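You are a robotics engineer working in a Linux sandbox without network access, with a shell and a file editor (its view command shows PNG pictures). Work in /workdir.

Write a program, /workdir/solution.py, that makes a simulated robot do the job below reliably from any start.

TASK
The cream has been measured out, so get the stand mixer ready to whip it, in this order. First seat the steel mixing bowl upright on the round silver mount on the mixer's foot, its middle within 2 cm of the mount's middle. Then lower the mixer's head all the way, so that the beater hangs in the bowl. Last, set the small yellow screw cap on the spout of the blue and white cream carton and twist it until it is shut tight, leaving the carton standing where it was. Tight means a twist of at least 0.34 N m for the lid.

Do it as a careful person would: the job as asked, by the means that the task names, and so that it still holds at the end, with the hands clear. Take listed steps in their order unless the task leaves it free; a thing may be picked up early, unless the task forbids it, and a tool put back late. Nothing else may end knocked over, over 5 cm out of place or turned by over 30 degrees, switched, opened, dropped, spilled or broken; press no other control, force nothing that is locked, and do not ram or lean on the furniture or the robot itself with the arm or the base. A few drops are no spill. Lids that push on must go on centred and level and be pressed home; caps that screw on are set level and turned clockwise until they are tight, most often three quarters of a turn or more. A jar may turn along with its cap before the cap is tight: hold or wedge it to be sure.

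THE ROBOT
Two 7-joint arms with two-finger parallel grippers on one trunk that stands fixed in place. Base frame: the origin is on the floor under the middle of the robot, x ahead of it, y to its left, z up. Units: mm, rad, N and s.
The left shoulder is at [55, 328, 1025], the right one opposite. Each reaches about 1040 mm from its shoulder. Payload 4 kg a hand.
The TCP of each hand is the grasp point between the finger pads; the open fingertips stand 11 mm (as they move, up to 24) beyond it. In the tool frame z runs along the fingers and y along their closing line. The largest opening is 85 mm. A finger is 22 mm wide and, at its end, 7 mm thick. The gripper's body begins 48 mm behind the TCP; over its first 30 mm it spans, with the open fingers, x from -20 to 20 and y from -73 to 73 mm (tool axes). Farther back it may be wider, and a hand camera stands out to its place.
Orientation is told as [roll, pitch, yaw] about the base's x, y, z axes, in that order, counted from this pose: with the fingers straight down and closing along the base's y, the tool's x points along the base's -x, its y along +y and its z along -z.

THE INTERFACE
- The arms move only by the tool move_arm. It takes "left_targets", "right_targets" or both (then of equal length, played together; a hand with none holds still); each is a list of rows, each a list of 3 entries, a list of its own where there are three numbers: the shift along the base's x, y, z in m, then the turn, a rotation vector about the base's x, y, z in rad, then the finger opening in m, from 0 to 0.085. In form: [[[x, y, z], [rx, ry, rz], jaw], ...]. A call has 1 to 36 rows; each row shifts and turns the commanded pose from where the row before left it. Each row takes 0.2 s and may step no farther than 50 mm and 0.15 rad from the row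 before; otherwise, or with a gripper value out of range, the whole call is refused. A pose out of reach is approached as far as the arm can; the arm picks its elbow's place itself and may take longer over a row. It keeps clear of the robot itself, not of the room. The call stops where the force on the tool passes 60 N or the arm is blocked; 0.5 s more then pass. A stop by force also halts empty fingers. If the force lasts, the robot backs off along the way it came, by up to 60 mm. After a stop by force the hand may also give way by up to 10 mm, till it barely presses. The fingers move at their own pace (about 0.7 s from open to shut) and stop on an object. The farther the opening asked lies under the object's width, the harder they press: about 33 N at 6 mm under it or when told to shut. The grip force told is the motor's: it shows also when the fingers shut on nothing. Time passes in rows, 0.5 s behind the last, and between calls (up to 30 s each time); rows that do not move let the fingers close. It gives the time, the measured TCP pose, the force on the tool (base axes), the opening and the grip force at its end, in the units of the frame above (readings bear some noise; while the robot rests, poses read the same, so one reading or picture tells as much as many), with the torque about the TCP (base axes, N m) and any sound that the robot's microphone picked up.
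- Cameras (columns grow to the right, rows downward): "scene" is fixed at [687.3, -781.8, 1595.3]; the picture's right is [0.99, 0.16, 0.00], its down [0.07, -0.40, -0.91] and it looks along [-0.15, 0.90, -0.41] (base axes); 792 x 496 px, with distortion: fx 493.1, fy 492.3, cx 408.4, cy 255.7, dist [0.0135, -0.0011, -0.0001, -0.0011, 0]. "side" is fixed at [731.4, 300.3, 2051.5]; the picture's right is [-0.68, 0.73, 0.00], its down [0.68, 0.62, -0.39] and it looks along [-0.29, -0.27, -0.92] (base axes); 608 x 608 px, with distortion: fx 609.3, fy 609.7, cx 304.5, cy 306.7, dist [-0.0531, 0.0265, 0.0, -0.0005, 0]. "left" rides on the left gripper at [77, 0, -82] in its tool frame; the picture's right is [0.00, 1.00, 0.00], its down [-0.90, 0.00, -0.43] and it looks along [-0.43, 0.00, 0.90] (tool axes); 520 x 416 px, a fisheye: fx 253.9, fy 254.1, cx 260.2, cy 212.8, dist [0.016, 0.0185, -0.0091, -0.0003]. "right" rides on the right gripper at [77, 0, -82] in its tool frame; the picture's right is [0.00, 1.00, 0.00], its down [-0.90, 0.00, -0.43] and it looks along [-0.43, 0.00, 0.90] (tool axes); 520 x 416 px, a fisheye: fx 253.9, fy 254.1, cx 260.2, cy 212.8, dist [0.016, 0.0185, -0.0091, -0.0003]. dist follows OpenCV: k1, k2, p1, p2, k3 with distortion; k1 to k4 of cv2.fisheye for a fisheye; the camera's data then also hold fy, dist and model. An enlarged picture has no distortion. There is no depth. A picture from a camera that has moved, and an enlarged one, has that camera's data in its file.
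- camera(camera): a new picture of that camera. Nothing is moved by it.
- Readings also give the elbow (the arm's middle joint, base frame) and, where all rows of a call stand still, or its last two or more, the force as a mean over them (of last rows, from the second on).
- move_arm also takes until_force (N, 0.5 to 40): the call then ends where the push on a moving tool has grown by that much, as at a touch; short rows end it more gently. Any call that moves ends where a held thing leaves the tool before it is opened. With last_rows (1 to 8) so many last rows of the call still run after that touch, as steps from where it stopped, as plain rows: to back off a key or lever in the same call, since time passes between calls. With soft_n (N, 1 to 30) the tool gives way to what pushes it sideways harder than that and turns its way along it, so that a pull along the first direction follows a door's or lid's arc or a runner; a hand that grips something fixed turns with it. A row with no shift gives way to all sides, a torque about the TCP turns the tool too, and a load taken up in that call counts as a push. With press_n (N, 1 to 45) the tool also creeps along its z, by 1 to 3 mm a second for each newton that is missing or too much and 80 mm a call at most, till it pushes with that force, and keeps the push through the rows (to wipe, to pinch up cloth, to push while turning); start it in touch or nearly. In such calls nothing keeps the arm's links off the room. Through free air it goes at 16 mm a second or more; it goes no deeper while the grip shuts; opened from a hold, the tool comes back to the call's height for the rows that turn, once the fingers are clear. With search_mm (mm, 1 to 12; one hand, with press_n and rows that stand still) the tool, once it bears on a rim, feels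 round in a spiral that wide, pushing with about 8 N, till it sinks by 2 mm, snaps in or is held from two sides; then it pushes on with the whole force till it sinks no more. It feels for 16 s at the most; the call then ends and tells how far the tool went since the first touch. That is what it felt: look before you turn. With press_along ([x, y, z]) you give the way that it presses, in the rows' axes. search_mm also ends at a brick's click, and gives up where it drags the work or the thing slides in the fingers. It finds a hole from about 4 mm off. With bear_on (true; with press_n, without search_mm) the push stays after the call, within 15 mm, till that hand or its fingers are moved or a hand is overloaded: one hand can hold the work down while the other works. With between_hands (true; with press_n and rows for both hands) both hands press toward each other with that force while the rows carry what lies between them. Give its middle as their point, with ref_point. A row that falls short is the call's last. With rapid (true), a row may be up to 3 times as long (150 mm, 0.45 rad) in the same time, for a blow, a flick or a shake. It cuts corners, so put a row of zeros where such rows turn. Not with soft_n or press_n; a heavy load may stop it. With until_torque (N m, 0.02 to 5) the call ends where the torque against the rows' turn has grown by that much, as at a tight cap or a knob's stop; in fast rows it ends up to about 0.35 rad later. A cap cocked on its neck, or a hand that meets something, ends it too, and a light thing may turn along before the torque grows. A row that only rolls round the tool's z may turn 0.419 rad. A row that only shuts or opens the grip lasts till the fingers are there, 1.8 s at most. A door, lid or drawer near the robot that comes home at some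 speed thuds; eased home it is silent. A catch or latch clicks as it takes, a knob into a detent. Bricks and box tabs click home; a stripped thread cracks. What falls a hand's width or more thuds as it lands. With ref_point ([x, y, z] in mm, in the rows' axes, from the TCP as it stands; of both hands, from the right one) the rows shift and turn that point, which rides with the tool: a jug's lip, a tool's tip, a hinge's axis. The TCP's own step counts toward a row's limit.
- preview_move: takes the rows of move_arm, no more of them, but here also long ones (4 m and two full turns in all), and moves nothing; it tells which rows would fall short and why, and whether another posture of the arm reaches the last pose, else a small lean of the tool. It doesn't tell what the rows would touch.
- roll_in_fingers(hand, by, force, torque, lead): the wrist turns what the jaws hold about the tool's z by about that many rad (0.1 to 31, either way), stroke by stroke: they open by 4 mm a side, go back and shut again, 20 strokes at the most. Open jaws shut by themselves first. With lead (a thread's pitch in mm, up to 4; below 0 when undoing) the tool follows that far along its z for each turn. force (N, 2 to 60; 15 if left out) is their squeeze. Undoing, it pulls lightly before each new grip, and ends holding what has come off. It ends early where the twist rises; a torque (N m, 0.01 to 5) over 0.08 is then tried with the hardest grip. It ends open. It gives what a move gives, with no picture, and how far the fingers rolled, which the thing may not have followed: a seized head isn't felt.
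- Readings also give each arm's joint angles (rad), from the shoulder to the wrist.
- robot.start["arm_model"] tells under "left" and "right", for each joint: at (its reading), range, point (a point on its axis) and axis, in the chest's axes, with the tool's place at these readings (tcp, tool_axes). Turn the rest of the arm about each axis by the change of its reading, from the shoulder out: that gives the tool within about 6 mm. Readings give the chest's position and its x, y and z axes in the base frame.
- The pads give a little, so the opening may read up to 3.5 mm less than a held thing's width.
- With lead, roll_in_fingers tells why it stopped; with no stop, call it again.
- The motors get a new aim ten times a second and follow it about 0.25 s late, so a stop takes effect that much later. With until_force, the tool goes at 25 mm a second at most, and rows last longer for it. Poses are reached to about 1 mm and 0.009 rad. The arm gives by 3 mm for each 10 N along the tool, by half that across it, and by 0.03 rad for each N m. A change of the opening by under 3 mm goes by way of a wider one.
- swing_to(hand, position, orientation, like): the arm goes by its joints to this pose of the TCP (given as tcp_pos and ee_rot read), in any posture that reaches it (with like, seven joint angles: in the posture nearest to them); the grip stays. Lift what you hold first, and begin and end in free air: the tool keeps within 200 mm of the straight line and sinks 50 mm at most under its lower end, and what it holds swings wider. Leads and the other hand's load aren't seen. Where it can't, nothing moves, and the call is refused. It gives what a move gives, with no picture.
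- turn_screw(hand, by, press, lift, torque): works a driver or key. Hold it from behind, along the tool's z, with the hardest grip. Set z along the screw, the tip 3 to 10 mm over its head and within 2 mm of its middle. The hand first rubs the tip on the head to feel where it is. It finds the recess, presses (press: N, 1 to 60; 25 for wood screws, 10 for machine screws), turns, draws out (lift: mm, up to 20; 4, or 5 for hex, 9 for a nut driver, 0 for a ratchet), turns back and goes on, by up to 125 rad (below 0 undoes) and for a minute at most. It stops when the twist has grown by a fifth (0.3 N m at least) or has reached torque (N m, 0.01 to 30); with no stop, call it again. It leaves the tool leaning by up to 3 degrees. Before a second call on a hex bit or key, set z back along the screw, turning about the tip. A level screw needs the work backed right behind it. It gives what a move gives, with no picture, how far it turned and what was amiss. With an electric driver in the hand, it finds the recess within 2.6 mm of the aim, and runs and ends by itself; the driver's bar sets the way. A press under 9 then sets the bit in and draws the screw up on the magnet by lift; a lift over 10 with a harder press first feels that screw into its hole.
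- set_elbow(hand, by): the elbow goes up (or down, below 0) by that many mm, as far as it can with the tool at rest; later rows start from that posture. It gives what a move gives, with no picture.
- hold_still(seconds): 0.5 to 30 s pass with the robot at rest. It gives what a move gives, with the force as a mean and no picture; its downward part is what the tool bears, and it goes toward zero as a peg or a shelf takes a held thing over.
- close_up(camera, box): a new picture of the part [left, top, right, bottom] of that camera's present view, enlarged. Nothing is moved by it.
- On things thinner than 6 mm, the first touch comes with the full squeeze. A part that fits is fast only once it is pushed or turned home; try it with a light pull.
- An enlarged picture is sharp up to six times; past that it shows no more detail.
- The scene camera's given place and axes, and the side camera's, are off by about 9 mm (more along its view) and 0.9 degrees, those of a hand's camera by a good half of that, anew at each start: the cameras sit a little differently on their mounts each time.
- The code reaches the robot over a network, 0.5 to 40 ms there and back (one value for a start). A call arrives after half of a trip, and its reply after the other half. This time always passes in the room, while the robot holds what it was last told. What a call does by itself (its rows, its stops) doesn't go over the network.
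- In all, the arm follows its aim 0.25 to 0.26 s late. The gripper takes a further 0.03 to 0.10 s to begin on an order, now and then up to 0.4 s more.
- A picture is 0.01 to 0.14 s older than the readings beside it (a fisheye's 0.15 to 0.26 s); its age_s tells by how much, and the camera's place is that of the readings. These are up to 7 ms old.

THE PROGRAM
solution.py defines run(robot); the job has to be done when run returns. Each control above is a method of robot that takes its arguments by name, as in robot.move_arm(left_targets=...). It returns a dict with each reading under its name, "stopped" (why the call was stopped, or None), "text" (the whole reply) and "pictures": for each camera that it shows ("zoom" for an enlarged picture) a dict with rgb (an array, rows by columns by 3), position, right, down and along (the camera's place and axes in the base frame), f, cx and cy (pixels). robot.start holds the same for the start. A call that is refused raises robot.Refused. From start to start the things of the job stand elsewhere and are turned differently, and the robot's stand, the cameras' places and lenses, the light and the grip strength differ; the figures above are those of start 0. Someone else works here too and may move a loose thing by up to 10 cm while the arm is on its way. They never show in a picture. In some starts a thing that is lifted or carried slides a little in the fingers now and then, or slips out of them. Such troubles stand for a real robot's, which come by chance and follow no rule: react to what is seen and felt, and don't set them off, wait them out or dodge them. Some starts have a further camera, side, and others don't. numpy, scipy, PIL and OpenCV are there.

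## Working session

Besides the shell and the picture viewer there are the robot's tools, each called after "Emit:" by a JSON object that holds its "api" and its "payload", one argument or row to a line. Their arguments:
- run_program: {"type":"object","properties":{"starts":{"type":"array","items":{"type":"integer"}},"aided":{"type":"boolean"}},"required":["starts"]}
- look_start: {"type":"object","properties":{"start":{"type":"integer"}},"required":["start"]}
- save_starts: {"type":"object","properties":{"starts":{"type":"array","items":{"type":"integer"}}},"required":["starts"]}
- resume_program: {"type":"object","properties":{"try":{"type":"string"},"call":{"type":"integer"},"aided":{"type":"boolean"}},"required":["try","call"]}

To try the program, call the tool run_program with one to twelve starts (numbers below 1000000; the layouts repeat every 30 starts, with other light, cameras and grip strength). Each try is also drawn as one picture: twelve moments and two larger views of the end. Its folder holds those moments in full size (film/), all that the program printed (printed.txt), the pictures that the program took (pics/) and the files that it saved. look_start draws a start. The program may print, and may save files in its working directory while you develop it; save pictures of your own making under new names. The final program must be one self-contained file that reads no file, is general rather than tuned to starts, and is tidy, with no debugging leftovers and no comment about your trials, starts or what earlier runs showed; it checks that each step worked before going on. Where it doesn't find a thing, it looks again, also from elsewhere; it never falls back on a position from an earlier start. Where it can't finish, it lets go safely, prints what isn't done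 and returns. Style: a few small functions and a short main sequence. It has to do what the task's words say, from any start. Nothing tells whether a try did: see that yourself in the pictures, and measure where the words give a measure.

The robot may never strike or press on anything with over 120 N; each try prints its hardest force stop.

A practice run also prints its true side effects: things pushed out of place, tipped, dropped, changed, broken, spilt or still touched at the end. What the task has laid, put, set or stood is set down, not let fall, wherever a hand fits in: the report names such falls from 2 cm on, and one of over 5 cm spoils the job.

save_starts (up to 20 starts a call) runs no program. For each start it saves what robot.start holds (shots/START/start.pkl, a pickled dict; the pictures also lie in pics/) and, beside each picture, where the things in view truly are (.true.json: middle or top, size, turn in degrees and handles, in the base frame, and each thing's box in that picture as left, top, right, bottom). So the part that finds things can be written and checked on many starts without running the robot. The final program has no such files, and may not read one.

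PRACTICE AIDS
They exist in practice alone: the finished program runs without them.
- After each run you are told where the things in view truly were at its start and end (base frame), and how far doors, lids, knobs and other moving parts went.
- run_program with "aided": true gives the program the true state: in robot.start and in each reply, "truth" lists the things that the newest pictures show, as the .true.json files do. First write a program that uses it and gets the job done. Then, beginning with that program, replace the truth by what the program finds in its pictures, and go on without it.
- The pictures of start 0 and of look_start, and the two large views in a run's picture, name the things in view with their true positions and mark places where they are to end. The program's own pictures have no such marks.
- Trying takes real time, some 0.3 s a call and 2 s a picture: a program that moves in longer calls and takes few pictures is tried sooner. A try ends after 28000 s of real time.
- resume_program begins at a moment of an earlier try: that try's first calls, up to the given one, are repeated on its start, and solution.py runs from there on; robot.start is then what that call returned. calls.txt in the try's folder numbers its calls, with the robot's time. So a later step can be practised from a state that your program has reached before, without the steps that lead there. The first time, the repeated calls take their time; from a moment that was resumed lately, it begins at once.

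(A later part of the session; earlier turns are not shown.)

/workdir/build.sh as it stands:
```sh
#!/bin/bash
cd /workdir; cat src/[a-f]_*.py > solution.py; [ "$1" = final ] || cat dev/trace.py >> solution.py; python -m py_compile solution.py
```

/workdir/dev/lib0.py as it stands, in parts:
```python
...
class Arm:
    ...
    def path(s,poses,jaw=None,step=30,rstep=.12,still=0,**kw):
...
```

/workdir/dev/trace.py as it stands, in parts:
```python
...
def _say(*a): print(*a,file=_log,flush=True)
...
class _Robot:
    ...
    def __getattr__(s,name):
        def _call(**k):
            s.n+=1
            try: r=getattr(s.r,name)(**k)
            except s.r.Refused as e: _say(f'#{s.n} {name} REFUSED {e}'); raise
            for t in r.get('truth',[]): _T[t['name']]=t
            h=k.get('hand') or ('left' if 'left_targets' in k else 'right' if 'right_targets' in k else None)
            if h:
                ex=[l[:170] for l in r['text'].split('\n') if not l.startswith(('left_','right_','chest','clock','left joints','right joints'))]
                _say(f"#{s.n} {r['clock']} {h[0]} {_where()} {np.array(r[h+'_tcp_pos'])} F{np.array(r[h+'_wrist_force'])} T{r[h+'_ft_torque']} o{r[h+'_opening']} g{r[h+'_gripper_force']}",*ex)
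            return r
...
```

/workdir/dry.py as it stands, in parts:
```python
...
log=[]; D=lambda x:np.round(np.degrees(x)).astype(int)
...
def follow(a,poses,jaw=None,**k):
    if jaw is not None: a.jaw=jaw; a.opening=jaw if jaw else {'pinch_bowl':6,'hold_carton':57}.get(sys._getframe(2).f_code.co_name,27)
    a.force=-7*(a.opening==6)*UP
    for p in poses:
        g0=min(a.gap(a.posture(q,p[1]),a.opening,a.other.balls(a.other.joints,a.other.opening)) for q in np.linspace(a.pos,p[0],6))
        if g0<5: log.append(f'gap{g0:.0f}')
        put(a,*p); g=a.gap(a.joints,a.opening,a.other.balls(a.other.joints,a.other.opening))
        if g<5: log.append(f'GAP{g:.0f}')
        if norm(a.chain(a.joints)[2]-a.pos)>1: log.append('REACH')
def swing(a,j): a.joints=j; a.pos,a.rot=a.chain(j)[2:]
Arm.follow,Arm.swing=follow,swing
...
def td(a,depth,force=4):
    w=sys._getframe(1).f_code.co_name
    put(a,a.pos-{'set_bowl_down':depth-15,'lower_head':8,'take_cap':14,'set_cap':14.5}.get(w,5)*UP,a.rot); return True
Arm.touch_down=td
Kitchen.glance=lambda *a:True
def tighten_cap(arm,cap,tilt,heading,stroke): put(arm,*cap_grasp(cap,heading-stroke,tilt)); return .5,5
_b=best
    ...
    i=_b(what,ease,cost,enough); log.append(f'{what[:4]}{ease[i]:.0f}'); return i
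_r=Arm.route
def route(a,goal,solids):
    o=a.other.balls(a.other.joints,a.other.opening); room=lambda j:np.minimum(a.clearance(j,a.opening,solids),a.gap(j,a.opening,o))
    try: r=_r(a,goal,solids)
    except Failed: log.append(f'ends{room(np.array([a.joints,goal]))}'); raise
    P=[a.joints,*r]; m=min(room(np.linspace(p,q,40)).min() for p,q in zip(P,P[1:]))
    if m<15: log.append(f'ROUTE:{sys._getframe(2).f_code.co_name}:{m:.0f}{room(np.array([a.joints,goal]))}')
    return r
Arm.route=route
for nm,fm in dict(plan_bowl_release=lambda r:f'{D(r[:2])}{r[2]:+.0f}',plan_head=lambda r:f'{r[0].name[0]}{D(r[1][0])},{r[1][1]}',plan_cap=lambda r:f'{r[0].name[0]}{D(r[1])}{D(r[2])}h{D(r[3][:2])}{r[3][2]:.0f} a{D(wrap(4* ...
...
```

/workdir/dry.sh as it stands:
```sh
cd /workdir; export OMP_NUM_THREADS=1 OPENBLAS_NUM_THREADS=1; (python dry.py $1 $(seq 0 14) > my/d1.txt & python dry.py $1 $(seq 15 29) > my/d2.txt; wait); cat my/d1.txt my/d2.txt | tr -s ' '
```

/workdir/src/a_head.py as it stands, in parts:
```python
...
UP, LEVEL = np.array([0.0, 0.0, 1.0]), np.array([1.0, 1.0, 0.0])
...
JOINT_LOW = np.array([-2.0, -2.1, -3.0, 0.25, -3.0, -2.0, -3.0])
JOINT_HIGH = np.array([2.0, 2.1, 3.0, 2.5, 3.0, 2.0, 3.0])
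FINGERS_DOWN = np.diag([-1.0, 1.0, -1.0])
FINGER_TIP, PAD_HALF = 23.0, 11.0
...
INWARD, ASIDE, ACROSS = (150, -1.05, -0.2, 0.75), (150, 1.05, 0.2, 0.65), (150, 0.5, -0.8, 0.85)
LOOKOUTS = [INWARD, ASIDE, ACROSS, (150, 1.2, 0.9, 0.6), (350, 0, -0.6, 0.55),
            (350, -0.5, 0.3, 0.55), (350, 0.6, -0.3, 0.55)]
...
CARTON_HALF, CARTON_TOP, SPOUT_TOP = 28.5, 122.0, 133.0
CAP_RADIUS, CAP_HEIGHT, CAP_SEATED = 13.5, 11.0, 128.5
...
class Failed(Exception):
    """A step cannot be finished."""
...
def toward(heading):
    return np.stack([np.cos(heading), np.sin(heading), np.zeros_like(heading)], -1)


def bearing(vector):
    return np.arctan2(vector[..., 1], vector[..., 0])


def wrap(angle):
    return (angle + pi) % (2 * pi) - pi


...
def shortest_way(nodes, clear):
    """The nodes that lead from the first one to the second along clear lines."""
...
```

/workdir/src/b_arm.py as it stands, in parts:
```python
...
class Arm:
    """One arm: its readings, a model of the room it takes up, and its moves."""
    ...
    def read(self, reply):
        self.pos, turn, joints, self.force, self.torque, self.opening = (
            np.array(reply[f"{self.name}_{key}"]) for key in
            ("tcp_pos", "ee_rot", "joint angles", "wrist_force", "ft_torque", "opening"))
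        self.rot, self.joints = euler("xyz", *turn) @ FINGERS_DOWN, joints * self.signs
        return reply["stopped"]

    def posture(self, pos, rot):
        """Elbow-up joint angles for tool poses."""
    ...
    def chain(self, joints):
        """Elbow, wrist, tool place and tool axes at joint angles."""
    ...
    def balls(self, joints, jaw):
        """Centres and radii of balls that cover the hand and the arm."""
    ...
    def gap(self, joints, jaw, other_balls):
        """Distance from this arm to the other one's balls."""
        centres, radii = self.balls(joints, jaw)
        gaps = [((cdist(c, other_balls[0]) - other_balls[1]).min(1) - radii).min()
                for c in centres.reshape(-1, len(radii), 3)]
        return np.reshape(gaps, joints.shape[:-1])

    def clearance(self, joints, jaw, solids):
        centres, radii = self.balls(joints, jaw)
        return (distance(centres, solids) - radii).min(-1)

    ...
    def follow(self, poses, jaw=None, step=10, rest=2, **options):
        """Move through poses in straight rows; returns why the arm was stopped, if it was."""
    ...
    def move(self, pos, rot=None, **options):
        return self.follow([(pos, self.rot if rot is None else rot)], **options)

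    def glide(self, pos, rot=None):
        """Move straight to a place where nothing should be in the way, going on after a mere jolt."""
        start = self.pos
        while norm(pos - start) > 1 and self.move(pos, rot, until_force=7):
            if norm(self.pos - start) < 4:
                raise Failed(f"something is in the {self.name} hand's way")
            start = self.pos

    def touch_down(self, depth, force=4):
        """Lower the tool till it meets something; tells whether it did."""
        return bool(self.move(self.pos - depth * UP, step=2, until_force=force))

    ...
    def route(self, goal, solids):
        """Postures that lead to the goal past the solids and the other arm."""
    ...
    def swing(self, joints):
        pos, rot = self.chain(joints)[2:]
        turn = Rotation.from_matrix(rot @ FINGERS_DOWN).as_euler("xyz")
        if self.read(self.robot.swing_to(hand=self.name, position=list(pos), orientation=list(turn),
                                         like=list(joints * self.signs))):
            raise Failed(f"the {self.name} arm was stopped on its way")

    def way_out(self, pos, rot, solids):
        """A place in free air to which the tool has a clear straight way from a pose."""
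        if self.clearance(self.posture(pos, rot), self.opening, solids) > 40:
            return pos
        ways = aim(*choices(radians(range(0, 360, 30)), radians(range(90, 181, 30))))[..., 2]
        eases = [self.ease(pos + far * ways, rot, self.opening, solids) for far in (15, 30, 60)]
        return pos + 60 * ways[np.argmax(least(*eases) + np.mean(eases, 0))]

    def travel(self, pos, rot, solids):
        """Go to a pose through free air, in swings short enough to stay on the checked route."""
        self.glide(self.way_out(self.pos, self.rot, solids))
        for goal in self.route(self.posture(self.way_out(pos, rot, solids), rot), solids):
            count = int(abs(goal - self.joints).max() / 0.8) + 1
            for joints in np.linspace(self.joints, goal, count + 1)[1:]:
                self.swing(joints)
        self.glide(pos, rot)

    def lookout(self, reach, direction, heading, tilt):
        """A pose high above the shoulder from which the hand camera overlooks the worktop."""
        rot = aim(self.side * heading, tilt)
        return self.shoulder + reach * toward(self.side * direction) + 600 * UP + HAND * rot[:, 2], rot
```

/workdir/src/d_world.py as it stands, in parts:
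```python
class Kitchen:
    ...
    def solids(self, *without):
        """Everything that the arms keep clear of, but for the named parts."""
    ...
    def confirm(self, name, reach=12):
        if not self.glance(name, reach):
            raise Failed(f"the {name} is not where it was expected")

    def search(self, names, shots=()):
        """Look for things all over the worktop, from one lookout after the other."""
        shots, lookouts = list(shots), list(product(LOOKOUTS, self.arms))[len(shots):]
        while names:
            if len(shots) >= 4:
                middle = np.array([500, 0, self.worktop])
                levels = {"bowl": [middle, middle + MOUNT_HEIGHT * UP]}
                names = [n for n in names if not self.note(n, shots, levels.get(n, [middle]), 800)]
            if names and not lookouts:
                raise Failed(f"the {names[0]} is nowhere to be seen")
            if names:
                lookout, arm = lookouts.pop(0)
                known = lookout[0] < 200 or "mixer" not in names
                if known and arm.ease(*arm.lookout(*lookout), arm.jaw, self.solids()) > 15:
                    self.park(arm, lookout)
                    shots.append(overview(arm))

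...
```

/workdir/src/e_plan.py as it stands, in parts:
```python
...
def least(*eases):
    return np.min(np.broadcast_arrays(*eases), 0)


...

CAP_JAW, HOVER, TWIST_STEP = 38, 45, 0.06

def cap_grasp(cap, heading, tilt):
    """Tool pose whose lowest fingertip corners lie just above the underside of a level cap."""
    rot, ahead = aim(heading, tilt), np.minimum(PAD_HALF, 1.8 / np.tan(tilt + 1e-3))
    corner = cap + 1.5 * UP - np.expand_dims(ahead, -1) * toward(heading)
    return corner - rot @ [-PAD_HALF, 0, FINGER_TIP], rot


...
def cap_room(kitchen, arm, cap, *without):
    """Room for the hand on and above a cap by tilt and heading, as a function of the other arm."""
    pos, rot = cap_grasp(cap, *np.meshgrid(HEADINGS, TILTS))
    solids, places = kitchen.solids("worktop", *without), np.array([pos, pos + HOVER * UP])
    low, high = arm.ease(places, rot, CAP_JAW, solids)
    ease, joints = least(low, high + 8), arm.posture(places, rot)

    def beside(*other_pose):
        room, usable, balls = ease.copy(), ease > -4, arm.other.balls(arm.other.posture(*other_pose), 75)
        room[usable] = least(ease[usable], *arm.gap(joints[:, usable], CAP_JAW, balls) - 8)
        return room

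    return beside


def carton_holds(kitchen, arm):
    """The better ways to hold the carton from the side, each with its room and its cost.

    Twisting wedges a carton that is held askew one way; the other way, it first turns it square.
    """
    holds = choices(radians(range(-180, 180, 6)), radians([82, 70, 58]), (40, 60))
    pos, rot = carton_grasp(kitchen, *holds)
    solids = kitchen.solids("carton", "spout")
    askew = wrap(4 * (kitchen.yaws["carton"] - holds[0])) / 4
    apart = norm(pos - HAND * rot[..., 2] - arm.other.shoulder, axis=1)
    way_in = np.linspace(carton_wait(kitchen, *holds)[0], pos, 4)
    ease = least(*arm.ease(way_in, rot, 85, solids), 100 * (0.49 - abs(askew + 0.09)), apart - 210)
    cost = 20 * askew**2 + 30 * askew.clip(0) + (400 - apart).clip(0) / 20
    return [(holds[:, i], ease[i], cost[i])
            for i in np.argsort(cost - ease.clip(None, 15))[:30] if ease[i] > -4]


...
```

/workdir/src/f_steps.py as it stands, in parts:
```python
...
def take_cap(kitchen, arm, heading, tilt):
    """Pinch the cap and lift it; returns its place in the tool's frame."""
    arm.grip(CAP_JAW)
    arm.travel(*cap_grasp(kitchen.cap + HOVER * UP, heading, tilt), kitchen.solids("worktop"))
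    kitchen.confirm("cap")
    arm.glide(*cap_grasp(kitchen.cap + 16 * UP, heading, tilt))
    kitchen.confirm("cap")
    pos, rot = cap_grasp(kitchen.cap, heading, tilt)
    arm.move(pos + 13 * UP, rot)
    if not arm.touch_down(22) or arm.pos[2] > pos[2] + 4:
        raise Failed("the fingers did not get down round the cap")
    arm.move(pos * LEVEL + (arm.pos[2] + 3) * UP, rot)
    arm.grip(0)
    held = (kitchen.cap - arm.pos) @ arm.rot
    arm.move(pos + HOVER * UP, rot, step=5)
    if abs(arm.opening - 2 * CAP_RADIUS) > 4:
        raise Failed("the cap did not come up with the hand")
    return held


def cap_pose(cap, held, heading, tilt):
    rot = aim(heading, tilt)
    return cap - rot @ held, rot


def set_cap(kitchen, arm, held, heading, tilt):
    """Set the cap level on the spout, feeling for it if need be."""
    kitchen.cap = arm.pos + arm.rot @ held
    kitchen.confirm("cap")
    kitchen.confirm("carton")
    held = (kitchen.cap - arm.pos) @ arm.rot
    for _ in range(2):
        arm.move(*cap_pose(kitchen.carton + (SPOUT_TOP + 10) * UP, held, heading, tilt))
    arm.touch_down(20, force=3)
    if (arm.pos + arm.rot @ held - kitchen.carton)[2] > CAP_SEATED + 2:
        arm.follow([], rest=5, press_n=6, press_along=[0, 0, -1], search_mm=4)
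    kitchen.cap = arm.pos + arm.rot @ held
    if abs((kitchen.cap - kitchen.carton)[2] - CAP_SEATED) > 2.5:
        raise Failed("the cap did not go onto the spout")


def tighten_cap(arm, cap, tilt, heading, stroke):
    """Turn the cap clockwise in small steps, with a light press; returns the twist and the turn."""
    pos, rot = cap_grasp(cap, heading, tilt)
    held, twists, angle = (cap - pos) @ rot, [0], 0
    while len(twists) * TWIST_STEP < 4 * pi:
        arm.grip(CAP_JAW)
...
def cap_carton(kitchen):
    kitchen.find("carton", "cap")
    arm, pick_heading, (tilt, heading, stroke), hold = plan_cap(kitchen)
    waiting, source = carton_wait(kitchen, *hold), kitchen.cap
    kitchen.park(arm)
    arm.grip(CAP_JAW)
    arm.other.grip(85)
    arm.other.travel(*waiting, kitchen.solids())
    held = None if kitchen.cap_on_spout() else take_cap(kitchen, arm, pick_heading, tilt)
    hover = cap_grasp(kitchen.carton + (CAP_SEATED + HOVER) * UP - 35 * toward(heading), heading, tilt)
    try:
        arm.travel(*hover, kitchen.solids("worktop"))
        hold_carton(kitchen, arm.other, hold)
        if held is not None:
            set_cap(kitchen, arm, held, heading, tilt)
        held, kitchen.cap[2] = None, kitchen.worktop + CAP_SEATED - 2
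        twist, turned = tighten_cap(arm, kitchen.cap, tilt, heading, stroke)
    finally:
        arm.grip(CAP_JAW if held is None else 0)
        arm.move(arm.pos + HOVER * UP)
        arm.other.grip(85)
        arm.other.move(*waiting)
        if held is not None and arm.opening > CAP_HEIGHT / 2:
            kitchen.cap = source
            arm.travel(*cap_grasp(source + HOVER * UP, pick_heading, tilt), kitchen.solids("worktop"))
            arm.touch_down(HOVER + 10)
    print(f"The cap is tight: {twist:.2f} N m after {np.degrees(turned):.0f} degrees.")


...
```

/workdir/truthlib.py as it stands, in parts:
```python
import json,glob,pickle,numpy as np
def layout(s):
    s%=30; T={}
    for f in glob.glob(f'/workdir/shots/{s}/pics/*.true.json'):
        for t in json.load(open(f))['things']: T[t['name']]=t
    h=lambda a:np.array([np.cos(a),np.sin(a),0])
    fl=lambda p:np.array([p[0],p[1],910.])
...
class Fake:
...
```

View /workdir/my/c.png

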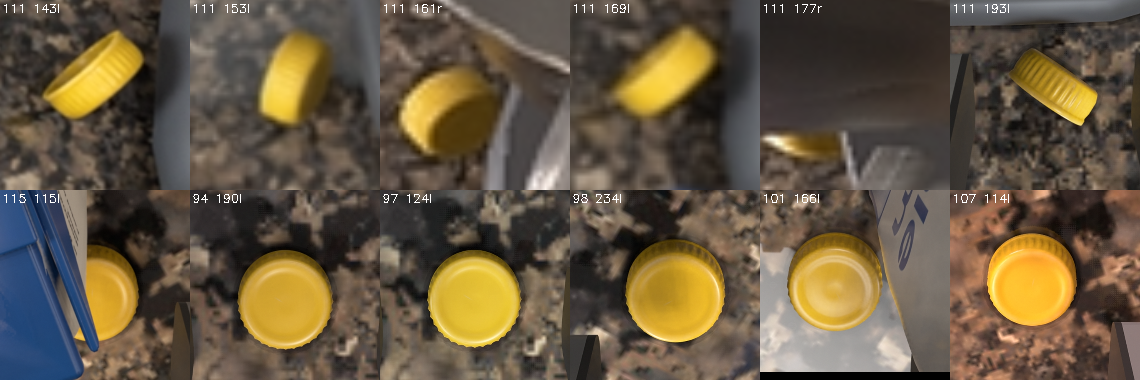

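```bash
cd /workdir && python - <<'EOF'
def sub(p,*pairs):
    s=open(p).read()
    for a,b in pairs:
        assert a in s,(p,a); s=s.replace(a,b)
    open(p,'w').write(s)
def cut(p,a,b,new):
    s=open(p).read(); i=s.index(a); j=s.index(b,i) if b else len(s); open(p,'w').write(s[:i]+new+s[j:])
open('dev/ed.py','w').write('''def sub(p,*pairs):
    s=open(p).read()
    for a,b in pairs:
        assert a in s,(p,a); s=s.replace(a,b)
    open(p,'w').write(s)
def cut(p,a,b,new):
    s=open(p).read(); i=s.index(a); j=s.index(b,i) if b else len(s); open(p,'w').write(s[:i]+new+s[j:])
A,B,C,D,E,F=(f'/workdir/src/{n}.py' for n in 'a_head b_arm c_see d_world e_plan f_steps'.split())
''')
sub('src/a_head.py',("(150, 1.2, 0.9, 0.6), (350, 0, -0.6, 0.55)","(200, 0.3, 1.3, 0.45), (350, 0, -0.9, 0.4)"))
sub('src/d_world.py',("arm.jaw, self.solids()) > 15:","arm.jaw, self.solids()) > 5:"))
sub('src/b_arm.py',('''        return reply["stopped"]
''','''        if "left the tool" in str(reply["stopped"]):
            raise Failed(f"something has slipped out of the {self.name} hand")
        return reply["stopped"]
'''))
cut('src/b_arm.py','    def travel','    def lookout','''    def travel(self, pos, rot, solids, tries=5):
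        """Go to a pose through free air, in swings short enough to stay on the checked route."""
        self.glide(self.way_out(self.pos, self.rot, solids))
        try:
            for goal in self.route(self.posture(self.way_out(pos, rot, solids), rot), solids):
                count = int(abs(goal - self.joints).max() / 0.8) + 1
                for joints in np.linspace(self.joints, goal, count + 1)[1:]:
                    self.swing(joints)
        except self.robot.Refused:
            if tries == 1:
                raise
            self.travel(pos, rot, solids, tries - 1)
        self.glide(pos, rot)

    def carry(self, pos, rot, solids):
        """Go a short way gently, with something in the hand."""
        for goal in self.route(self.posture(pos, rot), solids):
            for pose in zip(*self.chain(np.linspace(self.joints, goal, 5)[1:])[2:]):
                self.glide(*pose)

''')
sub('src/e_plan.py',("np.array([pos, pos + HOVER * UP])\n    low, high = arm","np.array([pos, pos + HOVER * UP, pos + rise * UP])\n    low, *high = arm"),
 ("least(low, high + 8)","least(low, least(*high) + 8)"),
 ("    solids, places =","    rise = kitchen.worktop + CAP_CARRIED - cap[2]\n    solids, places ="),
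 ("CAP_JAW, HOVER, TWIST_STEP = 38, 45, 0.06","CAP_JAW, HOVER, CAP_CARRIED, TWIST_STEP = 38, 45, SPOUT_TOP + 25, 0.06"))
sub('src/f_steps.py',("    arm.move(pos + HOVER * UP, rot, step=5)\n","    arm.glide(pos + CAP_CARRIED * UP, rot)\n"),
 ("(CAP_SEATED + HOVER) * UP - 35","CAP_CARRIED * UP - 35"),
 ('arm.travel(*hover, kitchen.solids("worktop"))','(arm.travel if held is None else arm.carry)(*hover, kitchen.solids())'),
 ('''arm.travel(*cap_grasp(source + HOVER * UP, pick_heading, tilt), kitchen.solids("worktop"))
            arm.touch_down(HOVER + 10)''','''arm.carry(*cap_grasp(source + CAP_CARRIED * UP, pick_heading, tilt), kitchen.solids())
            arm.touch_down(CAP_CARRIED + 10)'''))
cut('src/f_steps.py','def set_cap','def tighten_cap','''def set_cap(kitchen, arm, held, heading, tilt):
    """Rest the cap on the spout's rim to learn how it lies in the fingers, then let it sink on."""
    kitchen.confirm("carton")
    rim = kitchen.carton + SPOUT_TOP * UP
    arm.move(*cap_pose(rim + 12 * UP - 6 * toward(heading), held, heading, tilt))
    arm.touch_down(20, force=2)
    kitchen.cap = rim - 6 * toward(heading)
    kitchen.confirm("cap")
    held, rim_height = (kitchen.cap - arm.pos) @ arm.rot, arm.pos[2]
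    arm.move(arm.pos + 4 * UP)
    for _ in range(2):
        arm.move(*cap_pose(rim + 4 * UP, held, heading, tilt))
    arm.touch_down(14, force=3)
    if arm.pos[2] > rim_height - 3:
        arm.follow([], rest=5, press_n=6, press_along=[0, 0, -1], search_mm=4)
    if arm.pos[2] > rim_height - 2.5:
        raise Failed("the cap did not go onto the spout")
    kitchen.cap = arm.pos + arm.rot @ held


''')
sub('dev/trace.py',("_say(f'#{s.n} {name} REFUSED {e}')","_say(f'#{s.n} {name} REFUSED {e}',{a:np.round(b,2).tolist() for a,b in k.items() if a in ('position','like')})"),
  ("o{r[h+'_opening']} g{r[h+'_gripper_force']}\",*ex)","o{r[h+'_opening']} g{r[h+'_gripper_force']}\",*ex,*([r[h+'_joint angles']] if name=='swing_to' else []))"))
sub('dry.py',("'set_cap':14.5","'set_cap':12 if depth==20 else 8.5"),("        if g0<5:","        if a.opening==27 and (c:=a.clearance(a.posture(*p),27,K.solids('worktop','spout','carton')))<3: log.append(f'CAP{c:.0f}')\n        if a.opening==27 and p[0][2]>1130: log.append(f'HIGH{p[0][2]:.0f}')\n        if g0<5:"))
EOF
bash dry.sh 0 | sed -E 's/seat.*scre/scre/' ; ./build.sh
```

```text
0 scre12 l-10[15 40 80]h[ 0 82]60 a-23 HIGH1149 HIGH1202 HIGH1255 HIGH1305 HIGH1249 HIGH1194 HIGH1143 | | 5s
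1 scre7 l-20[ 10 -20 70]h[108 82]60 a19 ROUTE:cap_carton:14[65. 14.] HIGH1133 HIGH1143 | ROUTE:park:14[14. 65.] | 7s
2 scre12 l20[30 10 50]h[-18 82]60 a-26 ROUTE:take_cap:-1[152. 4.] gap4 | | 4s
3 scre12 r20[45 80 60]h[-84 82]60 a-7 HIGH1145 HIGH1136 | | 7s
4 scre1 l0[25 30 60]h[ 6 82]60 a-1 | | 4s
5 scre12 l60[ 5 80 80]h[42 82]60 a1 | | 6s
6 scre7 l20[20 10 60]h[-18 82]60 a-6 HIGH1157 HIGH1218 HIGH1277 HIGH1333 HIGH1273 HIGH1212 HIGH1153 | | 4s
7 scre-2 l0[30 30 40]h[30 82]60 a24 ROUTE:take_cap:10[356. 10.] | | 4s
8 scre-4 l30[20 30 70]h[-6 82]60 a-6 HIGH1135 HIGH1153 HIGH1171 HIGH1153 HIGH1134 | | 5s
9 scre12 l50[20 60 70]h[24 82]60 a-8 | | 4s
10 scre12 r20[40 90 80]h[-90 82]60 a-1 ROUTE:cap_carton:14[55. 14.] HIGH1138 HIGH1156 HIGH1134 | | 6s
11 screw on the cap 4s
12 scre10 l-10[25 60 60]h[30 82]60 a-3 HIGH1165 HIGH1200 HIGH1234 HIGH1197 HIGH1161 | | 5s
13 scre12 l-30[ 20 -50 70]h[72 82]60 a5 | | 5s
14 scre5 l10[15 60 70]h[24 82]60 a-2 HIGH1130 HIGH1163 HIGH1193 HIGH1220 HIGH1186 HIGH1154 | | 6s
15 scre12 l30[25 30 50]h[ 6 82]60 a0 HIGH1131 HIGH1162 HIGH1187 HIGH1205 HIGH1179 HIGH1152 | | 7s
16 scre12 l-60[ 10 -50 100]h[72 82]60 a-3 | | 7s
17 scre12 l20[10 70 70]h[36 82]60 a-21 HIGH1131 HIGH1165 HIGH1194 HIGH1219 HIGH1186 HIGH1154 | | 6s
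18 scre12 l60[10 50 70]h[12 82]60 a-5 HIGH1140 HIGH1154 HIGH1162 HIGH1144 | | 8s
19 scre10 l-40[10 70 80]h[30 82]60 a12 HIGH1159 HIGH1191 HIGH1221 HIGH1188 HIGH1156 | | 6s
20 scre12 r10[45 70 60]h[-90 82]60 a-3 HIGH1135 HIGH1153 HIGH1132 | | 6s
21 scre9 l30[10 50 70]h[18 82]60 a-22 HIGH1137 | | 5s
22 scre6 l40[25 30 60]h[ 0 82]60 a0 | | 4s
23 scre9 l20[30 20 60]h[-12 82]60 a-19 HIGH1139 HIGH1181 HIGH1220 HIGH1257 HIGH1216 HIGH1175 HIGH1135 | | 4s
24 scre12 l20[30 10 40]h[ 0 82]60 a-7 ROUTE:take_cap:11[201. 11.] | | 4s
25 scre1 l50[20 30 70]h[-6 82]60 a-4 ROUTE:take_cap:14[133. 14.] ROUTE:cap_carton:9[ 9. 31.] HIGH1144 HIGH1162 HIGH1146 | | 4s
26 scre12 l-50[ 5 60 80]h[18 82]60 a-16 ROUTE:cap_carton:11[11. 30.] HIGH1137 HIGH1156 HIGH1174 HIGH1154 HIGH1134 | | 6s
27 scre12 l-10[ 10 -70 90]h[54 82]60 a-6 | | 6s
28 scre12 l-60[ 10 -60 100]h[60 82]60 a-10 | | 7s
29 scre12 l0[10 80 70]h[42 82]60 a-5 HIGH1160 HIGH1191 HIGH1219 HIGH1186 HIGH1154 | | 6s
```

```bash
cd /workdir && python - <<'EOF'
exec(open('dev/ed.py').read())
sub(E,("np.array([pos, pos + HOVER * UP, pos + rise * UP])\n    low, *high = arm","np.array([pos, pos + HOVER * UP])\n    low, high = arm"),
 ("least(low, least(*high) + 8)","least(low, high + 8)"),
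 ("    rise = kitchen.worktop + CAP_CARRIED - cap[2]\n",""))
cut(B,'    def carry','    def lookout','')
cut(B,'    def route','    def swing','''    def route(self, ends, spread, limits, solids, margin=30, postures=np.asarray):
        """Stops on a way between two ends, past the solids and the other arm.

        They are joint angles, or whatever the function postures turns into joint angles.
        """
        def room(nodes):
            joints = postures(nodes)
            return least(self.clearance(joints, self.opening, solids), self.gap(joints, self.opening, other))

        def clear(nodes):
            return room(nodes) > (end_rooms - 5 + margin * cdist(nodes, ends)).min(1).clip(None, margin)

        other, ends = self.other.balls(self.other.joints, self.other.opening), np.array(ends)
        end_rooms = room(ends)
        nodes = np.r_[ends, self.random.normal(np.linspace(*ends, 600), spread).clip(*limits)]
        return shortest_way(nodes[clear(nodes)], clear)

''')
sub(B,('''        try:
            for goal in self.route(self.posture(self.way_out(pos, rot, solids), rot), solids):''','''        ends = self.joints, self.posture(self.way_out(pos, rot, solids), rot)
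        try:
            for goal in self.route(ends, JOINT_SPREAD, (JOINT_LOW, JOINT_HIGH), solids):'''))
sub(A,("FINGERS_DOWN =","JOINT_SPREAD = np.array([0.4, 0.3, 0.1, 0.3, 0.4, 0.3, 0.3])\nFINGERS_DOWN ="))
sub(F,("    arm.glide(pos + CAP_CARRIED * UP, rot)\n","    arm.glide(pos + HOVER * UP, rot)\n"),
("def cap_pose(",'''def carry_cap(kitchen, arm, first, last, tilt):
    """Carry the cap level, low and slowly from one place and heading to another."""
    def pose(nodes):
        return cap_grasp(100 * nodes[..., :3], nodes[..., 3], tilt)

    ahead = bearing(kitchen.carton - arm.shoulder)
    ends = [[*place / 100, ahead + wrap(heading - ahead)] for place, heading in (first, last)]
    limits = np.min(ends, 0) - [1, 1, 0, 1], np.max(ends, 0) + [1, 1, 0.2, 1]
    for node in arm.route(ends, 0.5, limits, kitchen.solids(), 12, lambda nodes: arm.posture(*pose(nodes))):
        arm.glide(*pose(node))


def cap_pose('''),
('''    hover = cap_grasp(kitchen.carton + CAP_CARRIED * UP - 35 * toward(heading), heading, tilt)
''','''    lifted, hover = (source + HOVER * UP, pick_heading), (kitchen.carton + CAP_CARRIED * UP - 35 * toward(heading), heading)
'''),
('''        (arm.travel if held is None else arm.carry)(*hover, kitchen.solids())
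''','''        if held is None:
            arm.travel(*cap_grasp(*hover, tilt), kitchen.solids())
        else:
            carry_cap(kitchen, arm, lifted, hover, tilt)
'''),
('''arm.carry(*cap_grasp(source + CAP_CARRIED * UP, pick_heading, tilt), kitchen.solids())
            arm.touch_down(CAP_CARRIED + 10)''','''carry_cap(kitchen, arm, hover, lifted, tilt)
            arm.touch_down(HOVER + 10)'''))
cut('dry.py','_r=Arm.route','Arm.route=route','''_r=Arm.route
def route(a,ends,spread,limits,solids,margin=30,postures=np.asarray):
    o=a.other.balls(a.other.joints,a.other.opening); room=lambda n:np.minimum(a.clearance(j:=postures(n),a.opening,solids),a.gap(j,a.opening,o))
    try: r=_r(a,ends,spread,limits,solids,margin,postures)
    except Failed: log.append(f'ends{room(np.array(ends))}'); raise
    P=[ends[0],*r]; m=min(room(np.linspace(p,q,40)).min() for p,q in zip(P,P[1:]))
    if m<margin/2: log.append(f'ROUTE:{sys._getframe(2).f_code.co_name}:{m:.0f}{room(np.array(ends))}')
    return r
''')
sub('dry.py',("    for p in poses:\n        g0=min(a.gap(a.posture(q,p[1]),a.opening,a.other.balls(a.other.joints,a.other.opening)) for q in np.linspace(a.pos,p[0],6))","    for p in poses:\n        g0=min(a.gap(a.posture(q,p[1]),a.opening,a.other.balls(a.other.joints,a.other.opening)) for q in np.linspace(a.pos,p[0],6)) if np.allclose(a.rot,p[1],atol=.01) else 99"))
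EOF
bash dry.sh 0 | sed -E 's/seat.*scre(-?[0-9])/scre\1/' | grep 'ROUTE\|FAIL\|HIGH\|CAP\|gap\|GAP'; for i in 1 2; do bash dry.sh $i | grep 'FAIL' ; done; ./build.sh
```

```text
1 scre7 l-20[ 10 -20 70]h[108 82]60 a19 ROUTE:cap_carton:14[65. 14.] | ROUTE:park:14[14. 65.] | 5s
2 scre12 l20[30 10 50]h[-18 82]60 a-26 ROUTE:take_cap:-1[152. 4.] gap4 | | 3s
4 scre1 l0[25 30 60]h[ 6 82]60 a-1 ROUTE:cap_carton:3[ 4. 32.] | | 3s
7 scre-2 l0[30 30 40]h[30 82]60 a24 ROUTE:take_cap:10[356. 10.] | | 3s
8 scre5 l-60[10 40 80]h[ 0 82]60 a-12 ROUTE:take_cap:0[150. 0.] | | 4s
11 scre-0 l-150[10 60 70]h[24 82]60 a-13 ROUTE:cap_carton:5[ 5. 31.] REACH | | 5s
24 scre12 l20[30 10 40]h[ 0 82]60 a-7 ROUTE:take_cap:11[201. 11.] | | 3s
2 carton[73. -3.] seat14 [48 46]+1 carr18 | lowe38 l-10,0.6 | FAIL there is no room to screw on the cap 2s
7 bowl[-38. 37.] seat14 [48 46]+1 carr18 | lowe35 r-10,0.6 | FAIL there is no room to screw on the cap 2s
7 bowl[-38. -70.] seat14 [48 46]+1 carr18 | lowe35 r-10,0.6 | FAIL there is no room to screw on the cap 2s
25 cap[54. 47.] seat14 [48 46]+1 carr18 | lowe39 l0,0.6 | FAIL there is no room to screw on the cap 3s
```

```bash
cd /workdir && sed -i 's/100 \* (0.49 - abs(askew + 0.09))/200 * (0.52 - abs(askew + 0.05))/' src/e_plan.py && bash dry.sh 0 | sed -E 's/seat.*scre(-?[0-9])/\1/; s/(a-?[0-9]+) .*/\1/' | paste - - - ; ./build.sh
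cat > dev/sum.py <<'EOF'
import sys,re,glob,pickle,numpy as np
sys.path[:0]=['/workdir']
from truthlib import *
np.set_printoptions(precision=0,suppress=True)
for d in sorted(glob.glob(f'/workdir/runs/{sys.argv[1]}_start*'),key=lambda d:int(d.split('start')[1])):
    s=int(d.split('start')[1]); L=layout(s); t=open(d+'/trace.txt').read(); o=[]
    for n,thr in (('bowl',.45),('carton',.4),('cap',.45),('mixer',.6)):
        P=[np.array(re.findall(r'-?[\d.]+',m[1]),float) for m in re.findall(rf'see {n} [lr]? ([\d.]+) \[(.*?)\]',t) if float(m[0])>thr]
        P=[p for p in P if p[2]<920]; last=L[n]
        for p in P:
            if np.linalg.norm(p-last)>10: o.append(f'{n}→{(p-L[n])[:2]}'); last=p
    z=lambda pat:[float(m.split()[-1]) for m in re.findall(pat+r'[a-z_/]* \[(.*?)\]',t)]
    o.append('sag'+str(np.array(z('set_bowl_down/touch_down'))-1085))
    o.append('cap'+str([round(v-1069,1) for v in z(r' set_cap(?:/touch_down[a-z/]*)?(?= )')]))
    o.append(f"ref{t.count('REFUSED')} jolt{len(re.findall('glide.*stopped',t))}")
    print(s,f'({s%30})',*o,*[f'[{m}]' for m in re.findall('!! FAILED (.*)',t)])
EOF
python dev/sum.py 020
```

```text
0 12 l-10[15 40 80]h[ 0 82]60 a-23	1 9 l-20[ 10 -20 70]h[108 82]60 a19	2 12 l20[30 10 50]h[-18 82]60 a-26
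3 12 r20[40 90 70]h[-84 82]60 a-7	4 1 l0[25 30 60]h[ 6 82]60 a-1	5 12 l80[ 5 80 80]h[42 82]60 a1
6 12 l0[10 30 70]h[-6 82]60 a-18	7 9 l0[30 30 40]h[30 82]60 a24	8 5 l-60[10 40 80]h[ 0 82]60 a-12
9 12 l60[10 60 70]h[24 82]60 a-8	10 11 r20[ 30 100 80]h[-90 82]60 a-1	11 -0 l-150[10 60 70]h[24 82]60 a-13
12 12 l10[20 60 60]h[30 82]60 a-3	13 12 l-40[ 10 -50 100]h[72 82]60 a5	14 5 l40[ 5 60 80]h[24 82]60 a-2
15 12 l-90[ 5 -120 60]h[ 6 82]60 a0	16 12 l-60[ 10 -50 100]h[72 82]60 a-3	17 12 l70[ 5 70 80]h[30 82]60 a-15
18 12 l70[10 50 70]h[12 82]60 a-5	19 11 l40[ 5 70 80]h[30 82]60 a12	20 11 r20[30 80 60]h[-90 82]60 a-3
21 12 r20[45 80 60]h[-84 82]60 a-10	22 6 l40[25 30 60]h[ 0 82]60 a0	23 11 l10[20 20 60]h[-12 82]60 a-19
24 12 l20[30 10 40]h[ 0 82]60 a-7	25 2 l60[20 30 60]h[ 0 82]60 a-10	26 12 l-40[ 5 60 80]h[18 82]60 a-16
27 12 l60[ 5 90 80]h[54 82]60 a-6	28 12 l-60[ 10 -60 100]h[60 82]60 a-10	29 12 l20[ 5 80 80]h[42 82]60 a-5
91 (1) sag[] cap[] ref0 jolt0 [the carton is nowhere to be seen] [the carton is nowhere to be seen] [the carton is nowhere to be seen] [the carton is nowhere to be seen]
94 (4) sag[15.] cap[2.4, -2.4] ref1 jolt1
97 (7) sag[17.] cap[-1.2] ref0 jolt1
98 (8) sag[5.] cap[0.6, -3.8] ref2 jolt1
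101 (11) sag[4.] cap[-3.2] ref0 jolt1
107 (17) sag[31.] cap[0.7, -3.4] ref0 jolt1
111 (21) cap→[-144.  -72.] sag[22.] cap[-0.2, -0.5] ref0 jolt1 [the right arm was stopped on its way] [the cap is not between the fingers] [the fingers did not get down round the cap] [the fingers did not get down round the cap]
115 (25) sag[14.] cap[0.1, 0.3, -2.4] ref0 jolt2 [the cap did not go onto the spout]
116 (26) sag[5.] cap[-3.5] ref0 jolt1
118 (28) sag[5.] cap[0.9, -3.4] ref1 jolt2
```

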